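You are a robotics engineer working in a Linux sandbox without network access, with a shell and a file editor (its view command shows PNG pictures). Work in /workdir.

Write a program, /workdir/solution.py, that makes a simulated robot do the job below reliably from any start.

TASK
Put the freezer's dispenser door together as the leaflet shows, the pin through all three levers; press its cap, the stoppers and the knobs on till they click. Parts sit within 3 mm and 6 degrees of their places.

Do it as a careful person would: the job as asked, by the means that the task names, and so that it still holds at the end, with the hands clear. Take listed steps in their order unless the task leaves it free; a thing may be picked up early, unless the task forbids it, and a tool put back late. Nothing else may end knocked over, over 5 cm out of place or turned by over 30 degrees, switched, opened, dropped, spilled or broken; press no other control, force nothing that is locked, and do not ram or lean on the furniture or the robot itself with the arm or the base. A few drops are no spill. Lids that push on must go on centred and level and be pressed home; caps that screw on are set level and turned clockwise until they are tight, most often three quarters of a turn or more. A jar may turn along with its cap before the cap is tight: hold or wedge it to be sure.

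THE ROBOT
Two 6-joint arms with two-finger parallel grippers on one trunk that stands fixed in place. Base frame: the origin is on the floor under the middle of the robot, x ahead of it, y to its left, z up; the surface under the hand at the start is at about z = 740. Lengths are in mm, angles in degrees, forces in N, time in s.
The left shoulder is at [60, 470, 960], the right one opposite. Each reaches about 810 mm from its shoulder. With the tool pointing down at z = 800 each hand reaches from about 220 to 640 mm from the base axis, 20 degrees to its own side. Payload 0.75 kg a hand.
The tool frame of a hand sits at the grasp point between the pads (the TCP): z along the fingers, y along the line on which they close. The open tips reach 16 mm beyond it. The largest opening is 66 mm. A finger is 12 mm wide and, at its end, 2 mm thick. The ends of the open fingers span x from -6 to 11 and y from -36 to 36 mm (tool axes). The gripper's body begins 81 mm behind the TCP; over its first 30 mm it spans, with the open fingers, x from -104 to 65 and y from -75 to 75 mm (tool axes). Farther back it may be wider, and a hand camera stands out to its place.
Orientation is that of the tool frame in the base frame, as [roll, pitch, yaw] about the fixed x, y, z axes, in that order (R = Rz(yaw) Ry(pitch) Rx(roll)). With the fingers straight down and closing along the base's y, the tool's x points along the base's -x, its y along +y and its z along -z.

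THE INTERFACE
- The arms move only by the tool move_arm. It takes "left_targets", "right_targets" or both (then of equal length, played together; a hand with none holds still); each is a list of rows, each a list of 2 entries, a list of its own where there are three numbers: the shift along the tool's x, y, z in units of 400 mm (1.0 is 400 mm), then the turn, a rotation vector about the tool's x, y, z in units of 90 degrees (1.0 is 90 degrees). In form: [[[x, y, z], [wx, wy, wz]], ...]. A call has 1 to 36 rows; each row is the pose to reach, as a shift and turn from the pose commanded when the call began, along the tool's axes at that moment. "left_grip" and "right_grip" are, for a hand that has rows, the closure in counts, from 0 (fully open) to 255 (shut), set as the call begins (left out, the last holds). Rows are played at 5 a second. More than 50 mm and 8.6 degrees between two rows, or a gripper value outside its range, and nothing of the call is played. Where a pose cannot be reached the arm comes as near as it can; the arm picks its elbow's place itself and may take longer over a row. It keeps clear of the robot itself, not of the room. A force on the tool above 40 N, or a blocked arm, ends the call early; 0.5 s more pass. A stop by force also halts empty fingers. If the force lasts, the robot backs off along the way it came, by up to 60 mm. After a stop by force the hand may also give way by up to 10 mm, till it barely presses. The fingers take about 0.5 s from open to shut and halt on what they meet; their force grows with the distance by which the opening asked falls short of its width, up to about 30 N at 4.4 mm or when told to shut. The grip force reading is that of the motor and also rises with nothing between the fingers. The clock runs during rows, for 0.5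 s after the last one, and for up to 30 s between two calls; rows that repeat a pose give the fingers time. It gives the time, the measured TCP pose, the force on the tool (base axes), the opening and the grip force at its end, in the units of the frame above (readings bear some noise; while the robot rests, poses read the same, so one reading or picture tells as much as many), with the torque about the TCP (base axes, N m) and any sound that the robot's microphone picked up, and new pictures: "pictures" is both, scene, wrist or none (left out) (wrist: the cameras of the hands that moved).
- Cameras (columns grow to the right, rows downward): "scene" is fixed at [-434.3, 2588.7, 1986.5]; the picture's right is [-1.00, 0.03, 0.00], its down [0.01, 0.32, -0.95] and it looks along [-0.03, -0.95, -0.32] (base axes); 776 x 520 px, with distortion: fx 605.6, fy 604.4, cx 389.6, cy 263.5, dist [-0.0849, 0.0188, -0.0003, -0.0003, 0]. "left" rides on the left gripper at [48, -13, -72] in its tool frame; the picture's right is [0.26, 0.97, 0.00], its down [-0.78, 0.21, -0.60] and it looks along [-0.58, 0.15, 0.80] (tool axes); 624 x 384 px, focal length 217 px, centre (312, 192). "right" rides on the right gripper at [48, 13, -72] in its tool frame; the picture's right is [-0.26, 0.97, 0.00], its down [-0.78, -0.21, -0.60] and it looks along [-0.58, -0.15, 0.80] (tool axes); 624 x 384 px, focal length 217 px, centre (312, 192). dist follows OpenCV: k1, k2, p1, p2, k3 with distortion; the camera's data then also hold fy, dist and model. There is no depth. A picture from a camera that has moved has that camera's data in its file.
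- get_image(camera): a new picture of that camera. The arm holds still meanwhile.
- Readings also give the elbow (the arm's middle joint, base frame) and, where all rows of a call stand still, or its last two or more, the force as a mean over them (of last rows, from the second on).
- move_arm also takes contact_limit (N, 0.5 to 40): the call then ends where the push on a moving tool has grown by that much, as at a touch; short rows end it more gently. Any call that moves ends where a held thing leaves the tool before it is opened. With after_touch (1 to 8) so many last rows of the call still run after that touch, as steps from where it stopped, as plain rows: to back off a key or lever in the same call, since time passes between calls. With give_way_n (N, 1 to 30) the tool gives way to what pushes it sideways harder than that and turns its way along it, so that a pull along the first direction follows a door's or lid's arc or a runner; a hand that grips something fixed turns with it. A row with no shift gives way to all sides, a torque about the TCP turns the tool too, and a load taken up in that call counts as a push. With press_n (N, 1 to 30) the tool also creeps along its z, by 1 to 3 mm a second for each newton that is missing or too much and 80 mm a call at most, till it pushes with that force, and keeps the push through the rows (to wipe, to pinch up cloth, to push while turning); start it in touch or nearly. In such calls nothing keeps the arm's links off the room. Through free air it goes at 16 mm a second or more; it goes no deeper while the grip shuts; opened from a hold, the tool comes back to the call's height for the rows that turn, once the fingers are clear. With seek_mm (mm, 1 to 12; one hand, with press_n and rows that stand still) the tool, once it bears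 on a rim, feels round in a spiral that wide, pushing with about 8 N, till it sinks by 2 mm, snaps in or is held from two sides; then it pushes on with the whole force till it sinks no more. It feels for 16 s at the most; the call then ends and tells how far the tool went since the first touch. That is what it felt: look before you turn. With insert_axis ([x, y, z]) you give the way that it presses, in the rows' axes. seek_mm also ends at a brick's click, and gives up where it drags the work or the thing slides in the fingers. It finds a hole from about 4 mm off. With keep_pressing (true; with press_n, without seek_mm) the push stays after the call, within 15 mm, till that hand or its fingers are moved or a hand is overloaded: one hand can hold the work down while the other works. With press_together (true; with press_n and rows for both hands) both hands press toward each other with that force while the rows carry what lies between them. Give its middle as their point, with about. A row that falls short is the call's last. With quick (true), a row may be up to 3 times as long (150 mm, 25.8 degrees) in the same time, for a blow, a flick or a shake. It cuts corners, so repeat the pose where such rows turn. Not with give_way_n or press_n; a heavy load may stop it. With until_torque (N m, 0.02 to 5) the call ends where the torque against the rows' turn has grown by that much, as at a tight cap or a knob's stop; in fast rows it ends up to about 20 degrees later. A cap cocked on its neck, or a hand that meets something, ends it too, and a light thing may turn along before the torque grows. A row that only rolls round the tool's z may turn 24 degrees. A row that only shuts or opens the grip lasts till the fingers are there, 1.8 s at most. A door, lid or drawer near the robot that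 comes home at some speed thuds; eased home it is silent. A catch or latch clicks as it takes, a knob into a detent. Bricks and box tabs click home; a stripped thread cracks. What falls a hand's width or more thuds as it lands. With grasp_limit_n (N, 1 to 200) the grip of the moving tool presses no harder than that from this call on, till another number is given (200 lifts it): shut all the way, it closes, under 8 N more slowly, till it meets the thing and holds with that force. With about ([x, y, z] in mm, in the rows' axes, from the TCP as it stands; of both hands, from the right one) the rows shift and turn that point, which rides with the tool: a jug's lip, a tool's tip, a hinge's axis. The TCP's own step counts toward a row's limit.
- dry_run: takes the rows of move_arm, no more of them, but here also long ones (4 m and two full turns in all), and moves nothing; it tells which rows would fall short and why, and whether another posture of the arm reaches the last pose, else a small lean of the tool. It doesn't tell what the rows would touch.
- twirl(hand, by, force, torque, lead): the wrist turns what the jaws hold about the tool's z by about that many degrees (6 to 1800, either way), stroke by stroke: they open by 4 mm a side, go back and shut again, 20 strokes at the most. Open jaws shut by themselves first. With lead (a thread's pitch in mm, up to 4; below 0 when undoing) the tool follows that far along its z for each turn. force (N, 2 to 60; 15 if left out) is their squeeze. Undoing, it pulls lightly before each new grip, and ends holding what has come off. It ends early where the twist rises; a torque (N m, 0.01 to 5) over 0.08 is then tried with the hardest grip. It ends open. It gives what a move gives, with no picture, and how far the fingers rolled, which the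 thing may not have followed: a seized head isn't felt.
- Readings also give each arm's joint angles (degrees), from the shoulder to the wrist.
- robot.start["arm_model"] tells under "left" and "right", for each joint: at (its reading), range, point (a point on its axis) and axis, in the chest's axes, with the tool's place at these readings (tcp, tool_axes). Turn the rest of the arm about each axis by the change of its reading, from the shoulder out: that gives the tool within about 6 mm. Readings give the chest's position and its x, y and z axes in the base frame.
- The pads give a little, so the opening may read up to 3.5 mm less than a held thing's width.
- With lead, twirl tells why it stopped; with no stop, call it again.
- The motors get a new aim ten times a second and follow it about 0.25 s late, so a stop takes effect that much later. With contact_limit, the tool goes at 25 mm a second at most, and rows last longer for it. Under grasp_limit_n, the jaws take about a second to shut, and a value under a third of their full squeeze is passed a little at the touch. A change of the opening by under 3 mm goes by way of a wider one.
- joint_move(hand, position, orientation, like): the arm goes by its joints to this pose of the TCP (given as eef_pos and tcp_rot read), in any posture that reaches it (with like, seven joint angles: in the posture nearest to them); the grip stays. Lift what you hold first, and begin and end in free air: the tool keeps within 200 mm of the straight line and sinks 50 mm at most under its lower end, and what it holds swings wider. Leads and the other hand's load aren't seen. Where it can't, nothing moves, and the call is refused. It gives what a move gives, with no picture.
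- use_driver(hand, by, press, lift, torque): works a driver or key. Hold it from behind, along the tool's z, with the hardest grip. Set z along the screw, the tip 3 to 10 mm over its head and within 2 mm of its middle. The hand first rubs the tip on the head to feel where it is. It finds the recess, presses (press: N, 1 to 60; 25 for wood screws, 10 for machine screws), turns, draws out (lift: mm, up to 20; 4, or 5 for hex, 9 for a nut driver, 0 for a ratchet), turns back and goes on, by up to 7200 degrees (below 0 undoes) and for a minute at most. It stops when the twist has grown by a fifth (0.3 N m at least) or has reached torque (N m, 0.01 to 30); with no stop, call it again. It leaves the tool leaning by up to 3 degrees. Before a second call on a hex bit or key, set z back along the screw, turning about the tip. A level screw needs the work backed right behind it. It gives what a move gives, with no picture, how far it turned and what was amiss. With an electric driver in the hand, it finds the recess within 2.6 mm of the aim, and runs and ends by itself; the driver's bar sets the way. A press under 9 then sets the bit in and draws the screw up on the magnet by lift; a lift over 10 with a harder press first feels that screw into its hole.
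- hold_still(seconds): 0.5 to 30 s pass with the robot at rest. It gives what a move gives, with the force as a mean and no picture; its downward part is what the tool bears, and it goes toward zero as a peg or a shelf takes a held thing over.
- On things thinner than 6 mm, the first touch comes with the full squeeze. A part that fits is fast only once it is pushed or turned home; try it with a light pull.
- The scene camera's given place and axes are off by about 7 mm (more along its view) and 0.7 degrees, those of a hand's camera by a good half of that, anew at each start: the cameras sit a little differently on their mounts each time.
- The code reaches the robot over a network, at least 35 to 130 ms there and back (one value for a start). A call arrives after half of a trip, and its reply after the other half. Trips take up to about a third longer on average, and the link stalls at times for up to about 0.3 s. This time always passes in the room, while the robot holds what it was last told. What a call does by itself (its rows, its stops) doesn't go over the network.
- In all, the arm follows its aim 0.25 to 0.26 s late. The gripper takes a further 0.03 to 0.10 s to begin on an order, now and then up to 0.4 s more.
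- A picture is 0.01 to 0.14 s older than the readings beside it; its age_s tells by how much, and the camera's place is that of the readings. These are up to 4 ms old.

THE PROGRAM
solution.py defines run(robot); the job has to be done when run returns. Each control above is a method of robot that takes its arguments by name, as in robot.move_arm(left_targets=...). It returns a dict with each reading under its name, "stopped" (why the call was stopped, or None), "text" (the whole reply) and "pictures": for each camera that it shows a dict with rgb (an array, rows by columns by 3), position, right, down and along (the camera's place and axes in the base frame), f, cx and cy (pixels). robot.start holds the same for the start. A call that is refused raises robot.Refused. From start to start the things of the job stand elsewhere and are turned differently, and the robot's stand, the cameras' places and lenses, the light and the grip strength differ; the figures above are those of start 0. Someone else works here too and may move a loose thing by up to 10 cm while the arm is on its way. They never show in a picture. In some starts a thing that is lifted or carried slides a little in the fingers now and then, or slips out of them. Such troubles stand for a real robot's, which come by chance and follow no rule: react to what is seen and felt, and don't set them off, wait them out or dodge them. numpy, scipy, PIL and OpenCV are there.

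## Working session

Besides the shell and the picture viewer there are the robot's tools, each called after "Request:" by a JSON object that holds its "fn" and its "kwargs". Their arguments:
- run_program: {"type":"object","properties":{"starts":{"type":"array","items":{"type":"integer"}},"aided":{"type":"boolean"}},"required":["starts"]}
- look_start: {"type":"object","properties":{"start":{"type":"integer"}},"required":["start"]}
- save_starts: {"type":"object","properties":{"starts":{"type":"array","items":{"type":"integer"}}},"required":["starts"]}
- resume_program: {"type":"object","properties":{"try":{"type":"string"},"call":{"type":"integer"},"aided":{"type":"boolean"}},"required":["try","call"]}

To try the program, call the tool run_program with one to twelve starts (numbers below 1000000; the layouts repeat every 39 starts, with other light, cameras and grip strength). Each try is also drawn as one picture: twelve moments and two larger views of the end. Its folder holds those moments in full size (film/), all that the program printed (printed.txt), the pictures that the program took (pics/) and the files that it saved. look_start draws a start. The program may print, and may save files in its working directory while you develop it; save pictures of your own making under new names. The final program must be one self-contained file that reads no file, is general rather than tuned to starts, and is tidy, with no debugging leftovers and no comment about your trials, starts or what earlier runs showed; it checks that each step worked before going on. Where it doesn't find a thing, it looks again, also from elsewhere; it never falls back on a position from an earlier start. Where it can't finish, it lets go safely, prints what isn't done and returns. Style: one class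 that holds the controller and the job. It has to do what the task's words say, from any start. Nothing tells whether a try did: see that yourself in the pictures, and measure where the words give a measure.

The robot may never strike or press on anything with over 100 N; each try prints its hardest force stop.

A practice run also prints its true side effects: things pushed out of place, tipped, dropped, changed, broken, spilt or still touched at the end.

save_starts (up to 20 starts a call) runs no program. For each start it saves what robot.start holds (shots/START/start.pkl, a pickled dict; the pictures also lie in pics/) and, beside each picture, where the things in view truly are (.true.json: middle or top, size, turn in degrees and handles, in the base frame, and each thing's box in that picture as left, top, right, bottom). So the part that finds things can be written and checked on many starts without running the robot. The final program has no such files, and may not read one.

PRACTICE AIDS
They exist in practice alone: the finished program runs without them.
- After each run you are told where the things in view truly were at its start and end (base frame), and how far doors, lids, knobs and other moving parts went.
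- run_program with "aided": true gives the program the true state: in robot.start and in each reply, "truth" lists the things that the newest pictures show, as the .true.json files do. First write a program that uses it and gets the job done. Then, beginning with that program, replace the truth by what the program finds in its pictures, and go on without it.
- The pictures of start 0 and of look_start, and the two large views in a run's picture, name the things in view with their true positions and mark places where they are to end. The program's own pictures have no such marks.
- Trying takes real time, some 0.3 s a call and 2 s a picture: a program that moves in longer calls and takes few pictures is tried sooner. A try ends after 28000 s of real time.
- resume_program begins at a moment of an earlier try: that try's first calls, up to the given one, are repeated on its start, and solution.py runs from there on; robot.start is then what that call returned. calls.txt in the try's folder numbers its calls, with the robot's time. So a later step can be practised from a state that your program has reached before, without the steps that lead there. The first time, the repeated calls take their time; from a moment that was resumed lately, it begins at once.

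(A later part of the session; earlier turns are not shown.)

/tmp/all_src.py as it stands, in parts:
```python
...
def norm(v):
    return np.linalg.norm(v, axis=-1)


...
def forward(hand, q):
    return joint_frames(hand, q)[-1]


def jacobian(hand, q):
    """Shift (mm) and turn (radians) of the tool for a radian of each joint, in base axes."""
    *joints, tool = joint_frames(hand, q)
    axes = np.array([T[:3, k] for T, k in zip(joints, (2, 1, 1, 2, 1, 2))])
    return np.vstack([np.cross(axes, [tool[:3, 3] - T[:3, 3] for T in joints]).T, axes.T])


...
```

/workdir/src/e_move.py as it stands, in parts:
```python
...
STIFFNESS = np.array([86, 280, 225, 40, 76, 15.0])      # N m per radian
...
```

View /workdir/runs/022_start49/film.png

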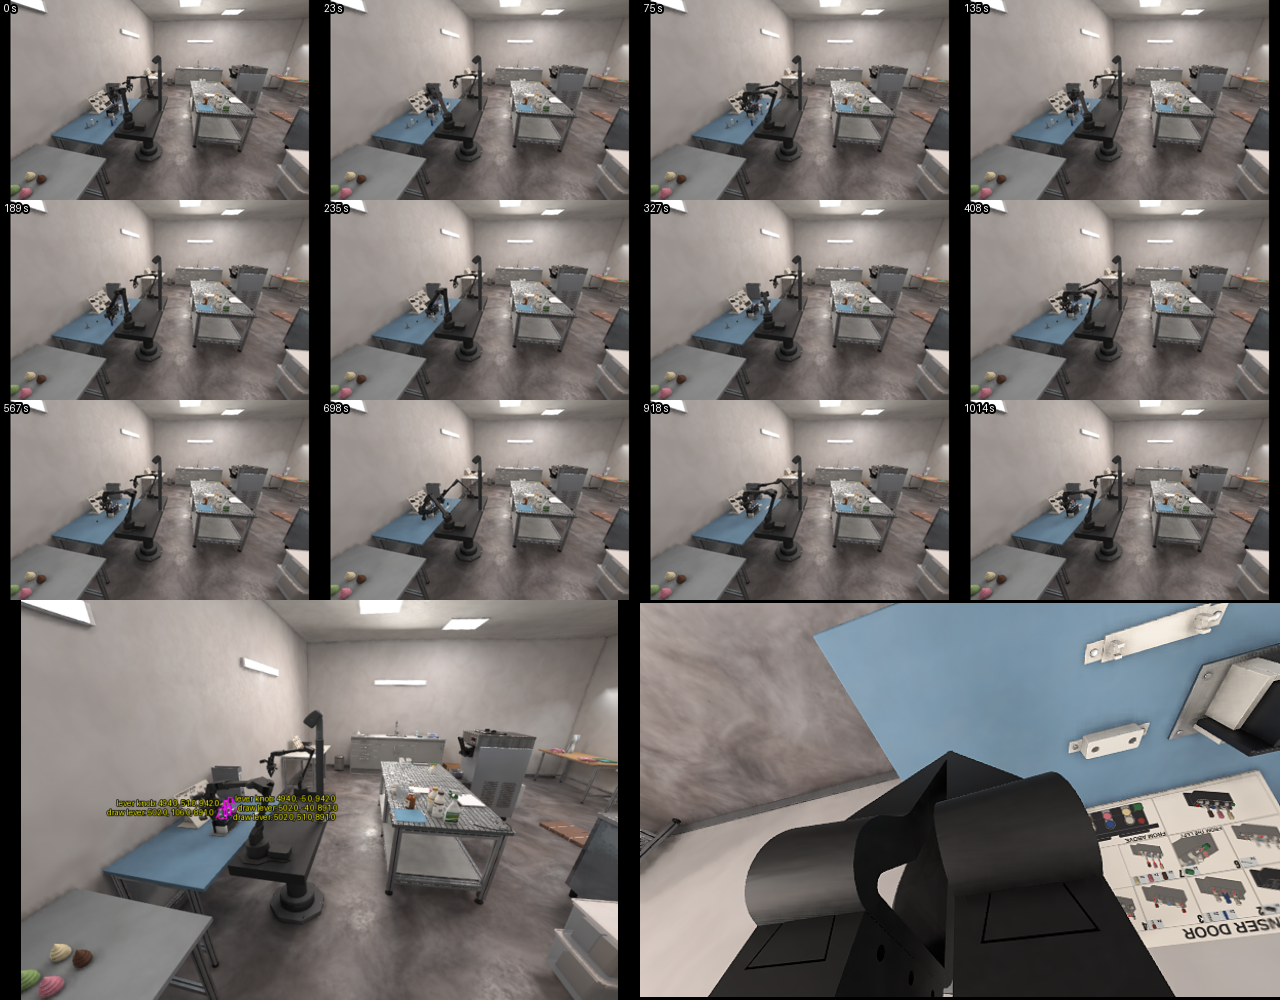

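```bash
cd /workdir && sed -n 345,412p runs/022_start49/notes.txt | cut -c1-200; sed -n 492,512p runs/022_start49/notes.txt | cut -c1-200; grep -v "joints allow\|stops so far" runs/022_start49/texts.txt | cut -c1-220
```

```text
[361] push 12 3.93 [-13.1, -23.5, 3.0] [ 0.1 -3.9  1.1]
[362] push 16 3.92 [-13.8, -29.0, 3.8] [ 0.2 -3.9  1.1]
[369] push 0 70.33 [-4.8, -4.9, 2.4] [  3.6 -70.3   0.7]
[370] push 0 62.82 [-4.7, -3.1, 2.5] [  3.5 -62.8   0.1]
[371] push 0 55.12 [-4.4, -3.3, 2.4] [  3.5 -55.1   0.2]
[372] push 0 46.69 [-3.7, -3.4, 2.6] [  2.9 -46.7   0.1]
[373] push 0 37.0 [-2.5, -2.2, 2.6] [  2.6 -37.    0.9]
[374] push 0 27.88 [-5.0, -3.3, 1.7] [  1.6 -27.9  -0.3]
[375] push 0 18.67 [-4.7, -3.1, 1.7] [  1.4 -18.7  -0.7]
[376] push 0 10.57 [-4.3, -3.9, 2.1] [  1.8 -10.6  -0.2]
[377] push 0 2.07 [-5.7, -4.4, 3.6] [ 2.1 -2.1  0.2]
[378] push 0 2.06 [-1.1, -2.3, 1.7] [ 2.  -2.1 -0.7]
[379] push 5 1.86 [5.9, -3.0, -4.1] [ 1.9 -1.9 -0.9]
[380] push 10 1.76 [3.6, -9.1, -1.3] [ 1.9 -1.8 -0.8]
[381] push 15 1.67 [0.5, -14.1, -2.2] [ 1.9 -1.7 -0.7]
[382] push 20 1.57 [-1.7, -21.2, -1.6] [ 2.  -1.6 -0.6]
[385] door right True [-0.2  0.5  0.1 -0.   0.1 -0.1] 2.22
[385] fit steel 0.57 30.0 0.11 [ 0.1 -0.  -1.   0.1  0.   0. ]
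[385] RESULT pin [ 0.1 -0.  -1.   0.1  0.   0. ] False
[385] PLAN green left 2.98 [608.8 324. ] tilt 19.99 lean 0.02 head -15.99
[389] fit green 0.68 60.0 0.37 [-0.1  0.8 -0.7  0.  -0.  -0. ]
[394] fit green 0.62 41.0 0.89 [ 0.3  0.5  0.7 -0.  -0.7 -0.1]
[398] push 0 5.88 [-8.1, -6.5, 3.2] [-0.3 -5.9 -0.6]
[399] push 0 6.0 [-8.8, -9.5, 4.2] [ 2.  -6.  -1.7]
[400] push 8 5.89 [3.2, -7.5, -4.9] [ 2.1 -5.9 -1.6]
[401] push 16 5.8 [6.0, -13.4, -4.7] [ 2.1 -5.8 -1.5]
[402] push 24 6.52 [-0.1, -1.3, -0.2] [ 2.6 -6.5 -2. ]
[403] door left True [-0.8  0.1  0.1 -0.1 -0.1 -0.1] 3.98
[403] fit steel 0.38 12.57 0.02 [-0.  -0.  -0.3 -0.  -0.1  0. ]
[403] fit green 0.6 41.0 0.02 [ 0.1 -0.  -0.  -0.1 -0.1  0. ]
[411] door left True [-0.4 -0.1  0.2 -0.1 -0.2 -0.1] 1.05
[411] fit steel 0.42 6.0 0.02 [ 0.1 -0.  -0.   0.   0.  -0. ]
[411] fit green 0.56 41.0 0.02 [-0.1  0.   0.1 -0.  -0.   0. ]
[411] lined [-0.1  4.1 -0.1]
[412] push 0 6.36 [-5.6, 1.9, 3.1] [-1.2  6.4 -1.1]
[413] push 0 2.71 [-5.9, 2.4, 1.5] [-0.9  2.7 -0.8]
[414] push 0 0.42 [-4.7, 3.4, 2.1] [-0.9  0.4 -0.9]
[415] push 0 0.23 [-5.7, 0.8, 1.3] [ 0.1  0.2 -0.7]
[416] push 0 0.85 [-5.1, 3.4, 1.4] [-0.8  0.8 -0.1]
[417] push 0 0.67 [-6.1, 2.8, 2.2] [-0.6  0.7  0. ]
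[418] push 4 -1.37 [-6.9, 5.2, 2.1] [-0.2 -1.4 -0.4]
[419] push 0 2.87 [-4.2, 4.1, 1.9] [ 0.7  2.9 -0.8]
[420] push 7 1.24 [-3.1, 9.5, -1.7] [-0.3  1.2 -0.7]
[421] push 7 1.26 [-4.0, 10.2, -1.6] [-0.2  1.3 -0.6]
[422] push 14 -0.11 [-3.1, 16.7, 1.6] [ 0.4 -0.1 -0.3]
[428] door left True [ 0.3 -0.5  0.  -0.1 -0.1  0.1] 1.26
[428] fit steel 0.0 0.0 0.0 [0. 0. 0. 0. 0. 0.]
[428] fit green 0.65 45.0 0.55 [-0.   0.  -2.3 -0.   0.1 -0. ]
[428] RESULT cap [-0.   0.  -2.3 -0.   0.1 -0. ] False
[436] push 0 7.26 [-4.3, -4.7, 2.2] [ 2.5 -7.2  0.5]
[437] push 0 7.16 [-7.5, -8.0, 3.4] [ 3.1 -7.1  0.6]
[438] push 8 5.97 [5.1, -6.5, -1.4] [ 2.4 -6.   0.4]
[439] push 16 5.77 [-5.8, -21.3, 1.3] [ 2.5 -5.8  0.5]
[440] push 24 6.68 [-0.5, -0.7, 0.2] [ 3.5 -6.7  0. ]
[445] push 0 3.41 [-7.3, 5.5, 4.4] [1.9 3.4 0.4]
[446] push 5 2.11 [4.4, 5.8, -4.6] [2.  2.1 1. ]
[447] push 5 2.04 [3.3, 6.3, -0.9] [1.9 2.1 0.9]
[448] push 10 1.74 [1.8, 11.2, -2.6] [1.7 1.7 0.8]
[449] push 15 0.63 [2.4, 13.4, -2.4] [1.1 0.6 0.5]
[450] push 15 0.61 [-3.2, 15.9, -1.0] [1.1 0.6 0.5]
[451] push 20 0.43 [2.7, 18.3, -2.0] [1.2 0.4 0.5]
[456] door left True [ 0.  -0.8  0.6  0.1 -0.1  0.3] 4.09
[456] fit steel 0.41 5.81 0.03 [ 0.  -0.  -0.   0.1  0.2 -0. ]
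[456] fit green 0.68 42.22 0.88 [-0.4  0.5  0.2 -0.1 -0.3 -0. ]
[456] RESULT cap [-0.4  0.5  0.2 -0.1 -0.3 -0. ] False
[456] PLAN cream right 4.08 [ 493.5 -166.5] tilt 49.97 lean 0.0 head -32.44
[460] fit cream 0.45 79.73 0.28 [-1.   1.9 -0.   0.   0.  -0.1]
[466] fit cream 0.48 69.76 3.97 [ 0.8  1.2  0.4  0.4 -0.1 -0.1]
[564] door left True [-0.3  0.  -0.4  0.2 -0.2  0.1] 2.5
[564] fit steel 0.51 16.45 0.15 [ 0.  -0.  -0.2  0.4  0.1 -0. ]
[564] fit green 0.68 43.48 0.51 [-0.  -0.1 -2.2  0.2  0.   0. ]
[564] REVIEW cap [-0.3  0.4 -0.8  0.1 -0.3  0. ]
[565] door right True [ 0.5 -0.  -0.2  0.   0.3 -0. ] 1.28
[565] fit steel 0.52 10.73 0.36 [ 0.  -0.   1.8  0.1  0.2  0. ]
[567] door right True [-0.2  0.3 -0.8  0.   0.1 -0. ] 3.43
[567] fit steel 0.65 34.9 0.79 [-0.  -0.   2.8 -0.1 -0.1 -0. ]
[567] REVIEW pin [-0.  -0.1  2.6 -0.  -0.1  0. ]
[572] push 0 3.32 [-10.8, -11.1, 5.4] [ 1.5 -3.3  1.6]
[573] push 0 3.32 [-5.6, -7.6, 4.5] [ 1.7 -3.3  1.6]
[574] push 5 2.62 [-1.4, -7.6, 3.7] [ 1.6 -2.6  1.7]
[575] push 10 2.52 [-7.8, -16.2, 5.3] [ 1.7 -2.5  1.7]
[576] push 15 2.42 [-8.0, -21.0, 4.3] [ 1.7 -2.4  1.8]
[577] push 20 2.32 [-7.3, -24.6, 5.0] [ 1.6 -2.3  1.8]
[580] door right True [-0.1 -0.5  0.1  0.   0.2 -0.3] 3.61
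[580] fit steel 0.57 15.11 0.0 [-0.  -0.  -0.1 -0.   0.  -0. ]
[580] RESULT pin [-0.  -0.  -0.1 -0.   0.  -0. ] False
[581] door right True [-0.1 -0.3  0.   0.   0.2 -0.2] 2.36
[581] fit steel 0.52 101.97 0.58 [ 0.3  0.1  0.4  0.5 -0.2 -0.1]
[581] REVIEW right lever [ 1.   0.  -0.1  0.4 -0.4 -0.3]
[197] TEXT heard: snap
[227] TEXT heard: snap
[402] TEXT stopped in row 4 (right hand): the arm was blocked (hand on something outside); the commanded pose is now the measured one
[440] TEXT stopped in row 4 (right hand): the arm was blocked (hand on something outside); the commanded pose is now the measured one
[477] TEXT heard: snap
[517] TEXT heard: snap
[552] TEXT heard: snap
```

```bash
cd /workdir && for s in 41 46 47 48; do echo == $s; awk '/PLAN green/,/RESULT cap/' runs/022_start$s/notes.txt | grep "push\|RESULT\|lined" | cut -c1-150; grep "RESULT pin\|REVIEW pin\|REVIEW cap" runs/022_start$s/notes.txt; done
```

```text
== 41
[500] push 0 6.85 [3.1, -0.8, -0.9] [-1.4 -6.8 -1. ]
[501] push 0 5.61 [-5.5, -6.1, 4.3] [-0.6 -5.6 -1.5]
[502] push 8 5.52 [-4.4, -12.9, -0.7] [-0.6 -5.5 -1.4]
[503] push 16 5.43 [-4.4, -19.6, 1.7] [-0.7 -5.4 -1.3]
[504] push 24 5.34 [-4.2, -27.6, -0.1] [-0.7 -5.3 -1.2]
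[513] lined [0.2 3.8 0.5]
[514] push 0 6.24 [-3.3, 4.6, 1.2] [-1.   6.2  0.7]
[515] push 0 1.6 [-4.7, 4.2, 2.2] [0.1 1.6 0.5]
[516] push 0 -0.69 [-3.5, 2.8, 1.3] [-0.1 -0.7 -0.1]
[517] push 0 -0.49 [-4.4, 3.5, 2.4] [ 0.7 -0.5 -0.3]
[518] push 0 3.39 [-5.3, 6.8, 3.6] [ 0.9  3.4 -0.6]
[519] push 7 3.18 [-3.3, 10.2, -0.9] [ 0.9  3.2 -0.6]
[520] push 14 2.3 [-5.0, 18.4, 1.6] [ 0.   2.3 -0.8]
[526] RESULT cap [-0.3 -0.1 -3.4  0.  -0.  -0. ] True
[485] RESULT pin [ 0.  -0.  -1.1  0.3 -0.   0. ] False
[578] RESULT pink knob [-0.2  0.1  0.2  0.4  0.4 -0.2] True
[608] REVIEW pink knob [ 0.2 -0.2 -0.2  0.3  0.3 -0.2]
[612] REVIEW cap [-0.3  0.2 -2.   0.  -0.1 -0. ]
[613] REVIEW pin [ 0.5 -0.1  1.5 -0.7 -0.2  0. ]
== 46
[400] push 0 5.72 [-4.1, -2.3, 3.1] [ 0.3 -5.7  1.2]
[401] push 0 5.08 [-6.9, -8.5, 5.0] [ 1.4 -5.1  1.2]
[402] push 8 4.9 [-6.2, -13.4, 4.0] [ 1.3 -4.9  1.3]
[403] push 16 4.79 [-0.5, -18.9, 4.0] [ 1.2 -4.8  1.3]
[404] push 24 4.32 [-7.6, -30.6, 7.1] [ 1.2 -4.3  1.6]
[412] lined [-0.1  4.8 -0.3]
[413] push 0 8.67 [-3.9, 1.4, 2.3] [-0.6  8.7 -1.3]
[414] push 0 5.65 [-3.2, 2.4, 3.1] [-1.1  5.7 -1.8]
[415] push 0 5.56 [-6.9, 6.1, 4.4] [-0.8  5.6 -1.7]
[416] push 4 0.65 [-0.3, 2.3, -1.7] [-0.8  0.7  0. ]
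[417] push 2.0 -0.64 [-3.5, 3.0, 2.2] [-0.9 -0.6  0.3]
[418] push 0 1.36 [-4.2, 3.5, 3.5] [-0.5  1.4 -0.8]
[419] push 0 1.36 [-3.5, 5.0, 3.1] [-0.2  1.4 -0.8]
[420] push 4 1.17 [-3.2, 6.9, -1.1] [-0.1  1.2 -0.8]
[421] push 8 1.18 [-1.2, 9.0, -0.7] [ 0.5  1.2 -0.6]
[422] push 12 -0.02 [-1.8, 13.1, -1.3] [ 0.1 -0.  -0.2]
[428] RESULT cap [-0.  -0.1 -0.9  0.  -0.3 -0. ] True
[386] RESULT pin [-0.  -0.1  0.3  0.  -0.1  0. ] False
[493] RESULT pink knob [ 0.5  0.4 -0.5  0.1  0.3  0. ] True
[525] REVIEW pink knob [ 0.8 -0.2 -0.3  0.5 -0.4  0.1]
[529] REVIEW cap [-0.4 -0.1 -0.5  0.4 -0.3  0. ]
[530] REVIEW pin [-0.  -0.   0.7 -0.1 -0.1 -0. ]
== 47
[408] push 0 6.38 [-1.3, -1.2, 1.1] [ 0.7 -6.4 -0.2]
[409] push 0 5.1 [-4.9, -10.6, 4.1] [ 2.1 -5.1  0.1]
[410] push 8 5.1 [-1.3, -13.6, 0.6] [ 2.  -5.1  0.1]
[411] push 16 5.1 [-3.1, -22.4, 0.2] [ 2.  -5.1 -0.1]
[412] push 24 5.1 [-1.3, -26.9, 1.5] [ 2.  -5.1 -0.1]
[421] lined [ 0.6  4.1 -0.4]
[422] push 0 7.09 [-4.5, 1.6, 2.1] [1.5 7.1 0.9]
[423] push 0 4.06 [-0.3, 0.6, -0.3] [0.9 4.1 1. ]
[424] push 0 1.28 [-3.6, 3.5, 2.4] [ 0.4  1.3 -0.1]
[425] push 0 0.77 [1.2, -0.5, -4.7] [0.2 0.8 0. ]
[426] push 4 -0.97 [1.2, 1.3, -4.1] [-1.2 -1.   0.1]
[427] push 0 1.01 [-4.7, 1.8, 1.2] [ 0.   1.  -0.4]
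[428] push 0 0.21 [3.2, -0.3, -4.3] [-0.3  0.2 -0.6]
[429] push 0 4.41 [-2.5, 3.5, -4.5] [ 0.6  4.4 -0.4]
[430] push 7 3.87 [-1.6, 9.9, -0.2] [ 0.8  3.9 -0.4]
[431] push 14 2.48 [-2.1, 17.7, 3.0] [-0.   2.5 -0.8]
[437] RESULT cap [-0.1  0.  -2.5 -0.   0.  -0. ] True
[390] RESULT pin [-0.  -0.  -0.9  0.1 -0.   0. ] False
[486] RESULT pink knob [ 0.4  0.4 -0.1 -0.3 -0.   0. ] True
[523] REVIEW pink knob [ 0.1  0.1  0.5 -0.3 -0.1  0. ]
[527] REVIEW cap [-0.4  0.1 -2.5 -0.1 -0.2  0. ]
[528] REVIEW pin [ 0.2 -0.1  0.8  0.3  0.   0. ]
== 48
[436] push 0 8.47 [-3.8, -4.5, 1.4] [0.2 0.5 8.5]
[437] push 0 6.47 [0.3, 0.9, 1.6] [-0.  -0.6  6.5]
[438] push 0 4.16 [-2.9, -5.4, 2.3] [-0.   0.2  4.2]
[439] push 0 4.28 [0.3, 1.1, 8.4] [0.3 1.6 4.3]
[460] push 0 6.27 [0.3, 0.2, 2.5] [-0.6 -6.3  0.3]
[461] push 0 4.38 [-6.3, -6.0, 3.7] [ 0.5 -4.4  0.4]
[462] push 8 4.28 [-5.8, -11.0, 3.2] [ 0.5 -4.3  0.4]
[463] push 16 4.28 [-5.1, -19.7, 4.4] [ 0.4 -4.3  0.4]
[464] push 24 4.07 [-6.1, -26.5, 2.0] [ 0.3 -4.1  0.4]
[475] lined [-0.1  3.9 -0.1]
[476] push 0 6.95 [-3.8, 3.3, 1.8] [ 0.4  7.  -0.5]
[477] push 0 2.26 [-3.9, 3.4, 2.5] [-0.1  2.3 -0.5]
[478] push 0 0.26 [-2.2, 2.7, -0.7] [ 0.4  0.3 -0.2]
[479] push 0 1.57 [-5.5, 4.9, 0.8] [ 0.1  1.6 -0.3]
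[480] push 0 1.68 [0.3, 0.4, -1.7] [ 0.4  1.7 -0.6]
[481] push 4 1.29 [-1.8, 7.4, -0.1] [1.  1.3 0.2]
[482] push 8 1.19 [-0.6, 8.2, -1.6] [1.  1.2 0.4]
[483] push 12 0.18 [2.0, 10.1, -2.6] [0.1 0.2 0.4]
[489] RESULT cap [ 0.3  0.2  0.3 -0.2  0.2 -0. ] True
[422] RESULT pin [-0.  -0.   0.9  0.1 -0.1  0. ] False
[538] RESULT pink knob [-0.6  0.5  0.4  0.2 -0.3 -0.1] True
[570] REVIEW pink knob [-0.   0.4  0.3 -0.3  0.1 -0.1]
[574] REVIEW cap [-0.1  0.3 -0.3 -0.2  0.1  0. ]
[577] REVIEW pin [-0.   0.   0.4 -0.  -0.1  0. ]
```

```bash
cd /workdir && cat dev.py | head -60; cat fake.py; cat hs.py; ls maps; cat > blk.py <<'E'
import pickle,glob
from dev import *
for r in sorted(glob.glob('runs/022_*')):
    L=pickle.load(open(r+'/log.pkl','rb'))
    for m in L['moves']:
        if m['force'] is not None and norm(m['force'])>=15 or not m['done']:
            h=m['hand']; q0=m['q0']; f=m['force'] if m['force'] is not None else np.zeros(3)
            bend=np.degrees(jacobian(h,q0)[:3].T@f/1000/STIFFNESS)
            d=norm(forward(h,m['path'][-1]+bend)[:3,3]-forward(h,m['q'])[:3,3])
            if d>45 or not m['done']: print(r[-7:],m['n'],h,'%.0f'%norm(f),bend.round(1),'%.0f'%d,m['done'])
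E
OMP_NUM_THREADS=1 python blk.py
```

```text
import pickle,glob,sys,time
from scipy.optimize import least_squares
open('/tmp/all_src.py','w').write(''.join(open(_f).read() for _f in sorted(glob.glob('/workdir/src/[a-y]_*.py')))); exec(compile(open('/tmp/all_src.py').read(),'/tmp/all_src.py','exec'))
np.set_printoptions(suppress=True,linewidth=200,precision=2)
def read_pose(r,h):
    T=pose(r[h+'_eef_pos']); T[:3,:3]=Rotation.from_euler('xyz',r[h+'_tcp_rot'],degrees=True).as_matrix(); return T
def given(pic):
    T=pose(pic['position']); T[:3,:3]=Rotation.from_matrix(np.array([pic['right'],pic['down'],pic['along']]).T).as_matrix(); return T
def draw(view,items,sc=2,box=None,mask=False,gamma=.7):
    im=cv2.resize(np.clip(getattr(view,'rgb',view.image),0,255).astype(np.uint8)[:,:,::-1],None,fx=sc,fy=sc,interpolation=cv2.INTER_CUBIC)
    im=(255*(im/255.)**gamma).astype(np.uint8)
    for k,(sh,T) in enumerate(items):
        e=visible(view,sh,T,[new_thing(*o) for j,o in enumerate(items) if j!=k])
        for p in e.pixel: cv2.circle(im,tuple(((p+.5)*sc*16-8).astype(int)),10,[(0,255,0),(0,0,255),(0,255,255),(255,0,255)][k%4],-1,cv2.LINE_AA,4)
    if mask: cv2.drawContours(im,cv2.findContours(cv2.resize(view.mask.astype(np.uint8),im.shape[1::-1],interpolation=0),cv2.RETR_LIST,1)[0],-1,(255,0,255),1)
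    im=cv2.rotate(im,cv2.ROTATE_180)
    return im if box is None else im[int(box[1]*sc):int(box[3]*sc),int(box[0]*sc):int(box[2]*sc)]
def tile(ims,cols,name='/workdir/m.png'):
    H=max(i.shape[0] for i in ims); W=max(i.shape[1] for i in ims)
    ims=[np.pad(i,((0,H-i.shape[0]),(0,W-i.shape[1]),(0,0))) for i in ims]
    while len(ims)%cols: ims.append(ims[0]*0)
    cv2.imwrite(name,np.vstack([np.hstack(ims[i:i+cols]) for i in range(0,len(ims),cols)]))
def label(im,t):
    im=im.copy(); cv2.putText(im,t,(4,14),0,.5,(0,0,0),3); cv2.putText(im,t,(4,14),0,.5,(0,255,255),1); return im
def bundle(build,P,free,views,Ts,sigs=(1.5,1,.7,.7),prior=(.01,)*6,psig=3.,eps=.05,groups=None):
    """shape parameters + one pose per group of views; build(P,view)"""
    P=dict(P); Ts=[T.copy() for T in Ts]; P0=dict(P); T0=[T.copy() for T in Ts]; m=len(free); N=m+6*len(Ts); groups=groups or list(range(len(views)))
    for sig in sigs:
        for it in range(2):
            H=np.zeros((N,N)); g=np.zeros(N); stat=[]; cache={}
            for j,v in zip(groups,views):
                key=getattr(v,'key',0)
                if key not in cache: cache[key]=build(P,key),[build({**P,k:P[k]+eps},key) for k in free]
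                sh,alt=cache[key]; T=Ts[j]; e=visible(v,sh,T)
                if len(e.index)<5: continue
                miss,w=match_edges(v,e,sig); sure=w; w=w*e.weight; S=inv(v.camera)@T; eye=inv(S)[:3,3]; J=np.zeros((len(miss),N))
                for k,a in enumerate(alt):
                    if len(a.edges)==len(sh.edges): J[:,k]=np.clip(((project(v,apply(S,outline(a,eye)[0][e.index]))-e.pixel)*e.normal).sum(1)/eps,-10,10)
                J[:,m+6*j:m+6*j+6]=np.einsum('ni,nij->nj',e.normal,e.motion)
                H+=J.T@(J*w[:,None]); g+=J.T@(w*miss); stat.append((len(w),w.sum()/e.weight.sum(),np.sqrt((w*miss**2).sum()/w.sum())))
            pw=np.r_[np.full(m,1/psig**2),np.tile(prior,len(Ts))]
            x0=np.r_[[P0[k]-P[k] for k in free],np.concatenate([offset(inv(T)@t0) for T,t0 in zip(Ts,T0)])]
            d=np.linalg.solve(H+np.diag(pw),g+pw*x0)
            for k,x in zip(free,d): P[k]+=x
            Ts=[T@step(d[m+6*j:][:6]) for j,T in enumerate(Ts)]
    return P,Ts,np.array(stat)
def load_views(run,recal=True):
    L=pickle.load(open(run+'/log.pkl','rb')); V=[]
    for p in L['pics']:
        k=12*HANDS.index(p['hand']); e=L['errors']
        v=new_view(p,forward(p['hand'],p['q']+e[k:k+6])@step(e[k+6:k+12])@p['mount'] if recal else p['camera'],finger_hulls(p['mount'],p['opening'])); v.rgb=p['rgb']; v.n=p['n']; v.hand=p['hand']; v.truth=p['truth']; V.append(v)
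    return L,V
def ortho(v,z=740,box=(100,1000,-800,700),res=2):
    x,y=np.meshgrid(np.arange(box[1],box[0],-res),np.arange(box[3],box[2],-res),indexing='ij'); P=apply(inv(v.camera),np.stack([x,y,0*x+z],-1)); px=project(v,P)
    return sample(v,px)*uncovered(v,P.reshape(-1,3)).reshape(x.shape)[...,None]
# offline control-flow test with an ideal kinematic robot
from dev import *
exec(open('tails/base.py').read())
A=pickle.load(open('allp.pkl','rb')); LAG*=0; LAG_DOUBT*=0
class Fake:
    Refused=KeyError
    def __init__(s,S): s.start=S; s.T={h:read_pose(S,h) for h in HANDS}; s.w={h:66. for h in HANDS}; s.t=0; s.worst=(99,)
    def reply(s,**k):
        r=dict(stopped=None,text='',time=s.t,**k)
        for h in HANDS: r.update({h+'_eef_pos':s.T[h][:3,3],h+'_tcp_rot':Rotation.from_matrix(s.T[h][:3,:3]).as_euler('xyz',degrees=True),h+'_grip_width':s.w[h],h+'_ft_force':0,h+'_joint angles':0})
        return r
    def joint_move(s,**k): return s.reply()
    def move_arm(s,**k):
        for h in HANDS:
            if h+'_targets' in k:
                T0=s.T[h]; arm=s.job.arms[HANDS.index(h)]
                for r in k[h+'_targets']:
                    s.T[h]=T0@step((np.array(r)*[[400],[90]]).ravel()); s.t+=.2; m=joint_margin(inverse(h,s.T[h]))
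                    if m<s.worst[0]: s.worst=(round(m,1),s.job.robot.n)
                s.t+=.6
            if h+'_grip' in k:
                w=66-k[h+'_grip']*66/255; pad=apply(s.T[h],PAD)[None]
                near=[p for p in s.job.things if p.kind and p.seat is None and clearance(p.shape,apply(inv(p.pose),pad))[0]<0]
                s.w[h]=max(w,near[0].kind.width-1.3) if near and w<1 else w
        return s.reply()
class Off(Dev):
    def look(s,arm): s.robot.n+=1; s.pics.append(0); return Record(arm=arm)
    def sight_door(s,v): return True
    def measure(s,views,thing,guess,*spreads): return guess
    def look_over_table(s): pass
    def push(s,arm,goal,way,most,stride,rise=4): s.drive(arm,s.line(arm,goal,10)); return 0
    def face(s,*a):
        r=super().face(*a)
        if not r: s.note('NOFACE')
        return r
    def travel(s,arm,T):
        r=super().travel(arm,T)
        if not r and os.environ.get('DBG'):
            a,b=arm.q,s.posture(arm,T); print('   NOWAY',arm.hand,s.tool(arm)[:3,3]-s.door.pose[:3,3],T[:3,3]-s.door.pose[:3,3],a.round(),b.round(),'gaps %.1f %.1f'%(s.way_gap(arm,a),s.way_gap(arm,b)))
            for up in (10,24):
                c=[a,raised(a,up),raised(b,up),b]; print('     ',up,[round(min(s.way_gap(arm,q) for q in joint_line(arm.hand,x,y,14) or [x]),1) for x,y in zip(c,c[1:])])
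        return r
import os
BY={v:k for k,v in NAMES.items()}; SH={id(x):x for x in (LEAFLET_FOOT,HOLDER,CRADLE,LEAFLET,DOOR)}; KI={NAMES[id(k.shape)]:k for k in (VALVE,STOPPER,LEVER,PIN,CAP,KNOB)}
def setup(st):
    S=pickle.load(open('shots/%d/start.pkl'%(int(st.split('start')[-1])%39),'rb')); F=Fake(S); j=F.job=Off(F); M=pickle.load(open(glob.glob('maps/*%s.pkl'%st)[0],'rb'))
    j.things=[new_thing(KI[n].shape if n in KI else sh or SH[BY[n]],T,KI.get(n),c if n in KI else None) for n,sh,T,c in M['things']]; j.door=j.things[0]; j.spots=M['spots']
    for a,m in zip(j.arms,M['mounts']): a.mount=m
    return F,j
for st in sys.argv[1:] if __name__=='__main__' else ():
    F,j=setup(st)
    t0=time.time(); rep=[]
    for task in j.steps:
        n=len(j.notes)
        if not j.loose(task): task.part=new_thing(task.kind.shape,j.seat_of(task),task.kind,task.colour); task.part.seat=task.seat; j.things.append(task.part); rep.append('-'); continue
        try: j.do_step(task); bad=''
        except RuntimeError as e:
            bad='!'+str(e)[:22]+str((j.loose(task)[0].pose-j.door.pose)[:2,3].round()); p=(j.holder() and j.holder().held) or task.part or j.loose(task)[0]; task.part=p; p.seat=task.seat; p.pose=j.seat_of(task)
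            for arm in j.arms: arm.held=None; arm.stays=False
        L=[l.split() for l in j.notes[n:]]; rep.append(task.name.split()[-1][0]+'>'.join(l[3][0].upper()+'%.0f'%float(l[4]) for l in L if l[1]=='PLAN')+'?'*sum(l[1]=='NOFACE' for l in L)+bad)
    print(st,*rep,'margin',*F.worst,'%.0fs'%(time.time()-t0),flush=True)
from fake import *
from scipy.optimize import minimize
cases=[('start5','lever',(124,-24)),('start15','knob',(94,-63)),('start19','knob',(131,45)),('start26','stopper',(82,72)),('start26','knob',(131,1)),('start28','stopper',(118,-60))]
G={'lever':[(70,4),(84,4)],'knob':[(33,4)],'stopper':[(44.5,4)]}
for st,nm,xy in cases[int(sys.argv[1])::2]:
    F,j=setup(st); k=KI[nm]; part=min((t for t in j.things if t.kind is k),key=lambda t:norm((t.pose-j.door.pose)[:2,3]-xy))
    order=list(map(id,[VALVE,STOPPER,LEVER,PIN,CAP,KNOB]))
    j.things=[t for t in j.things if not t.kind or order.index(id(t.kind))>=order.index(id(k))]
    for task in j.steps:
        if order.index(id(task.kind))<order.index(id(k)): j.things.append(new_thing(task.kind.shape,j.door.pose@task.seat))
    base=apply(part.pose,(8*(nm=='lever'),0,0)); print(st,nm,base.round())
    for h,d in G[nm]:
        for lean in (0,15,30,45,60):
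            best=(-99,)
            C=[(hd,t,s) for hd in range(-180,180,4) for t in range(-60,81,3) for s in ((1,-1) if lean else (1,))]
            Ts=np.array([spin(Z*hd) for hd in range(-180,180,4)])[:,None]@np.array([spin(X*lean*s)@spin(Y*(180-t))@pose((-PAD[0],0,d-16)) for t in range(-60,81,3) for s in ((1,-1) if lean else (1,))]); Ts=pose(base+Z*h)@Ts.reshape(-1,4,4)
            for arm in j.arms:
                q=inverse(arm.hand,Ts); ok=(q[:,1]<70)&(q[:,2]>13)&(q[:,4]>7)&(abs(q[:,3])<172)&(abs(q[:,5])<172)
                for i in np.flatnonzero(ok):
                    best=max(best,(round(j.gap(arm,Ts[i],k.width+10,part),1),arm.hand,*C[i],i))
            arm=j.arms[HANDS.index(best[1])]; T=Ts[best[-1]]; P=hand_cloud(arm.mount,k.width+10); W=apply(T,P)
            o=min(((clearance(t.shape,apply(inv(t.pose),W)).min(),clearance(t.shape,apply(inv(t.pose),W)).argmin(),NAMES.get(id(t.shape),'?')) for t in j.obstacles(arm,part)))
            print('  ',h,'lean',lean,best[:-1],'q',inverse(arm.hand,T).round(),o[2],'hand',P[o[1]].round(),'door',apply(inv(j.door.pose),W[o[1]]).round(),flush=True)
016_start0.pkl
019_start40.pkl
019_start42.pkl
019_start43.pkl
019_start52.pkl
019_start62.pkl
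019_start66.pkl
019_start72.pkl
019_start75.pkl
021_start15.pkl
021_start19.pkl
021_start26.pkl
021_start28.pkl
021_start34.pkl
021_start35.pkl
021_start5.pkl
start41 482 right 20 [ 5.1 -0.1 -0.3  1.1  1.   0. ] 46 True
start41 504 right 24 [ 6.2 -0.1 -0.2 -0.3 -0.  -0. ] 52 True
start46 383 right 20 [ 5.3 -0.1 -0.5 -0.4  0.  -0. ] 51 True
start46 404 right 24 [ 6.3 -0.2 -0.6 -0.5 -0.  -0. ] 61 True
start47 412 right 24 [ 5.3 -0.3 -0.8  0.1 -0.   0. ] 50 True
start48 464 right 24 [ 6.  -0.1 -0.2  0.1 -0.  -0. ] 50 True
start49 362 right 16 [ 4.6 -0.2 -0.7  3.2 -1.2 -0. ] 60 True
start49 382 right 20 [ 5.7 -0.2 -0.6  1.6  0.7 -0. ] 63 True
start49 401 right 16 [ 4.6 -0.2 -0.5  1.3  0.5 -0. ] 52 True
start49 402 right 24 [ 6.9 -0.2 -0.8  2.   0.8 -0. ] 77 False
start49 439 right 16 [ 4.6 -0.2 -0.5  1.3  0.6  0. ] 51 True
start49 440 right 24 [ 6.9 -0.2 -0.8  1.9  0.8 -0. ] 77 False
start49 451 left 20 [-5.5 -0.1 -0.3 -0.4  0.   0. ] 50 True
start49 576 right 15 [ 4.3 -0.1 -0.4  0.  -0.   0. ] 47 True
start49 577 right 20 [ 5.7 -0.2 -0.5  0.1 -0.   0. ] 61 True
```

```bash
cd /workdir && export OMP_NUM_THREADS=1 && (timeout 500 python hs.py 0 > /tmp/h0.txt 2>&1 & timeout 500 python hs.py 1 > /tmp/h1.txt 2>&1; wait); cat /tmp/h0.txt /tmp/h1.txt; python - <<'E'
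import pickle,numpy as np
A=pickle.load(open('allp.pkl','rb'))
print(type(A), len(A))
for s in range(39):
    T=A[s]
    T=list(T.values()) if isinstance(T,dict) else T
    d=[t for t in T if t['name']=='dispenser door']
    if not d: print(s,'nodoor'); continue
    c=np.array(d[0]['centre'])
    out=[]
    for t in T:
        r=np.array(t['centre'])-c
        if t['name'] not in('dispenser door','leaflet','ring binder') and 40<r[0]<190 and abs(r[1])<170: out.append('%s(%d,%d)'%(t['name'].split()[-1],r[0]-1,r[1]))
    print(s,c[:2],len(T),*out)
E
```

```text
start5 lever [645.  21. 740.]
   70 lean 0 (np.float64(3.3), 'left', -64, 54, 1) q [-30.  69.  36. -49.  37.  64.] door hand [ 21. -62. -79.] door [31. 16.  3.]
   70 lean 15 (np.float64(-0.5), 'left', -56, 39, 1) q [-37.  70.  27.  -1.  42.  24.] valve hand [  21.  -75. -108.] door [ -4. -11.  24.]
   70 lean 30 (np.float64(3.9), 'left', 0, 30, -1) q [-36.  70.  28.  -4.  41. -42.] door hand [ 58.  -9. -67.] door [ 36. -19.   4.]
   70 lean 45 (np.float64(12.3), 'left', 8, 18, -1) q [-32.  68.  33. -31.  37. -30.] door hand [  21.   75. -108.] door [ 53.  88. -12.]
   70 lean 60 (np.float64(7.2), 'left', 16, 6, -1) q [-28.  70.  39. -64.  37.  -6.] door hand [  33.   36. -108.] door [51. 70. -9.]
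   84 lean 0 (np.float64(7.2), 'left', -68, 57, 1) q [-29.  69.  35. -55.  41.  71.] valve hand [  21.  -75. -108.] door [13. 42. 29.]
   84 lean 15 (np.float64(7.1), 'left', -24, 39, -1) q [-36.  69.  26.  -5.  44. -15.] door hand [ 58.  -9. -67.] door [38.  4.  6.]
   84 lean 30 (np.float64(15.8), 'left', 4, 30, -1) q [-37.  68.  28.   0.  43. -50.] door hand [ 21.  75. -79.] door [56. 63.  1.]
   84 lean 45 (np.float64(18.8), 'left', 0, 21, -1) q [-31.  69.  30. -35.  42. -22.] valve hand [ 68. -11. -81.] door [30.  4. 31.]
   84 lean 60 (np.float64(18.7), 'left', 0, 18, -1) q [-28.  70.  36. -65.  40.   2.] door hand [ 58.  -9. -67.] door [47. 13. 15.]
start19 knob [656. -53. 740.]
   33 lean 0 (np.float64(-4.1), 'right', 48, 42, 1) q [ 32.  70.  35.  18.  36. -27.] door hand [ 21.  75. -89.] door [ 22.  35. -10.]
   33 lean 15 (np.float64(0.7), 'right', 28, 39, 1) q [32. 70. 35. 15. 36.  1.] door hand [ 62.  21. -77.] door [ 36.   7. -37.]
   33 lean 30 (np.float64(2.4), 'right', 20, 36, 1) q [30. 70. 37. 31. 35. -0.] door hand [ 62.  21. -77.] door [ 38.  10. -30.]
   33 lean 45 (np.float64(2.1), 'right', -12, 15, 1) q [29. 70. 37. 37. 35. 24.] door hand [  33.  -36. -131.] door [ 42. -57.  -6.]
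   33 lean 60 (np.float64(-4.1), 'right', -28, 0, 1) q [26. 69. 46. 74. 32. -1.] door hand [  33.  -24. -155.] door [ 31. -79. -10.]
start26 knob [647. -44. 740.]
   33 lean 0 (np.float64(-4.4), 'right', 36, 42, 1) q [36. 67. 40.  0. 31. -0.] door hand [ 21.  62. -89.] door [ 29.   4. -10.]
   33 lean 15 (np.float64(-0.7), 'right', 44, 45, 1) q [ 30.  69.  38.  37.  35. -31.] door hand [ 62.  26. -74.] door [ 43. -56. -47.]
   33 lean 30 (np.float64(-0.3), 'right', -4, 27, 1) q [35. 70. 34.  6. 37. 43.] door hand [ 66.   8. -74.] door [ 35.  -9. -27.]
   33 lean 45 (np.float64(4.4), 'right', -20, 9, 1) q [30. 70. 37. 34. 36. 33.] door hand [  33.  -36. -131.] door [ 40. -96.  -2.]
   33 lean 60 (np.float64(-0.4), 'right', -36, -9, 1) q [27. 70. 46. 75. 33.  3.] door hand [  33.  -36. -143.] door [  35. -121.  -25.]
start15 knob [611. -11. 740.]
   33 lean 0 (np.float64(-2.6), 'right', -108, -51, 1) q [ 31.  69.  41.  53.  40. 106.] door hand [-30. -44. -45.] door [  33. -112.  -62.]
   33 lean 15 (np.float64(-2.8), 'right', 80, 63, -1) q [  29.   69.   49.   83.   38. -120.] door hand [-26.  40. -38.] door [ 38. -84. -36.]
   33 lean 30 (np.float64(-2.8), 'right', -76, -30, 1) q [34. 69. 36. 30. 41. 85.] door hand [ 20. -40. -38.] door [ 38. -88. -49.]
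   33 lean 45 (np.float64(-0.1), 'right', 176, -12, -1) q [  33.   69.   40.   42.   40. -164.] pin hand [-106.  -23. -106.] door [ -40. -103.    9.]
   33 lean 60 (np.float64(4.4), 'right', 172, -9, -1) q [ 30.  68.  50.  77.  36. 168.] door hand [-30. -24. -45.] door [ 48. -90. -27.]
start26 stopper [598.  27. 740.]
   44.5 lean 0 (np.float64(0.6), 'left', -80, 60, 1) q [-28.  67.  48. -72.  46.  97.] door hand [ 21. -40. -45.] door [ 34. 122. -48.]
   44.5 lean 15 (np.float64(-1.7), 'left', 108, -51, 1) q [ -28.   70.   39.  -57.   52. -114.] door hand [-26.  37. -38.] door [ 33. 116. -44.]
   44.5 lean 30 (np.float64(4.4), 'left', -12, 18, -1) q [-34.  70.  30. -24.  54. -17.] door hand [ 28. -43. -47.] door [39. 67.  2.]
   44.5 lean 45 (np.float64(8.4), 'left', 24, -9, -1) q [-30.  69.  37. -45.  50. -28.] door hand [ 28.  30. -47.] door [ 43. 125. -39.]
   44.5 lean 60 (np.float64(11.4), 'left', -12, 18, -1) q [-27.  69.  45. -73.  49.  19.] door hand [ 28. -43. -47.] door [ 46. 100.  -0.]
start28 stopper [641. -13. 740.]
   44.5 lean 0 (np.float64(-6.9), 'right', 60, 72, 1) q [  31.   70.   52.  110.   30. -122.] door hand [-13.  75. -79.] door [ 13. -93. -18.]
   44.5 lean 15 (np.float64(-3.2), 'right', 68, 69, -1) q [  30.   70.   49.   99.   30. -129.] door hand [-24.  75. -79.] door [  9. -97. -24.]
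   44.5 lean 30 (np.float64(-1.2), 'right', -144, -48, -1) q [ 32.  69.  43.  54.  28. 150.] door hand [-33. -43. -53.] door [ 43. -79. -26.]
   44.5 lean 45 (np.float64(3.4), 'right', -72, -33, 1) q [32. 70. 39. 50. 31. 55.] door hand [ 21. -50. -79.] door [  38. -123.  -36.]
   44.5 lean 60 (np.float64(2.8), 'right', -68, -36, 1) q [30. 70. 47. 90. 29.  5.] door hand [ 63.   9. -81.] door [  37. -100.    2.]
<class 'dict'> 40
0 [469.   0.] 14 stopper(124,123)
1 [469.   0.] 12 valve(128,146) knob(116,26) knob(95,-156)
2 [ 469. -100.] 13 knob(130,-116) stopper(107,82)
3 [ 519. -100.] 14 stopper(106,-41)
4 [ 469. -100.] 13 lever(117,98)
5 [519.  50.] 14 valve(134,50) lever(122,-41) stopper(167,-163)
6 [469.   0.] 14 lever(153,141) stopper(112,-95) stopper(140,48)
7 [469.   0.] 14 valve(136,30) knob(90,-160) knob(115,-87)
8 [419.  50.] 13 knob(109,-86) cap(88,83)
9 [ 469. -100.] 13 knob(117,-73) stopper(106,-117)
10 [519.  50.] 14
11 [ 469. -100.] 13 stopper(149,-42)
12 [ 469. -150.] 14 lever(126,56) knob(128,-14) knob(102,-142)
13 [419. -50.] 14 knob(155,-139) knob(119,141) cap(116,-12)
14 [469. -50.] 14 knob(131,138)
15 [519.  50.] 14 knob(94,-63)
16 [ 469. -150.] 13 valve(100,49) knob(101,-128) stopper(146,-61)
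17 [419.   0.] 14 valve(78,12) knob(104,-66) stopper(166,-169) cap(116,139)
18 [ 469. -150.] 14 knob(149,20) stopper(154,-115)
19 [ 519. -100.] 13 lever(142,119) knob(158,-71) knob(131,44) stopper(85,-167)
20 [469.   0.] 14 valve(142,-16)
21 [ 469. -100.] 14 valve(162,127) knob(154,27) stopper(159,-124)
22 [419.  50.] 15 lever(102,-37) knob(158,76)
23 [ 469. -100.] 14 valve(106,126) knob(117,-92) knob(144,71)
24 [419. -50.] 14 lever(140,148) knob(131,-127)
25 [ 469. -100.] 14 knob(146,-165) knob(106,-56) stopper(96,59)
26 [519. -50.] 14 knob(111,-63) knob(131,0) stopper(83,71)
27 [ 469. -100.] 14 lever(136,92) knob(107,-24)
28 [519.  50.] 14 stopper(118,-59)
29 [ 469. -100.] 15 valve(126,52) knob(135,3) stopper(115,-103)
30 [ 469. -100.] 14 valve(106,103) valve(136,21) knob(109,-51) stopper(144,-123)
31 [419. -50.] 15 stopper(110,46) stopper(124,-72)
32 [ 469. -100.] 13 knob(91,30) stopper(121,98) cap(136,-52)
33 [ 469. -100.] 14 valve(119,59) knob(88,-46)
34 [ 419. -150.] 14 valve(179,148) knob(103,99) knob(115,-71)
35 [ 469. -100.] 14 knob(149,56)
36 [419. -50.] 13 lever(140,160) knob(102,-160) cap(99,-5)
37 [469.  50.] 13
38 [419. -50.] 14 lever(122,117) knob(98,-94) stopper(129,-142) cap(150,-79)
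```

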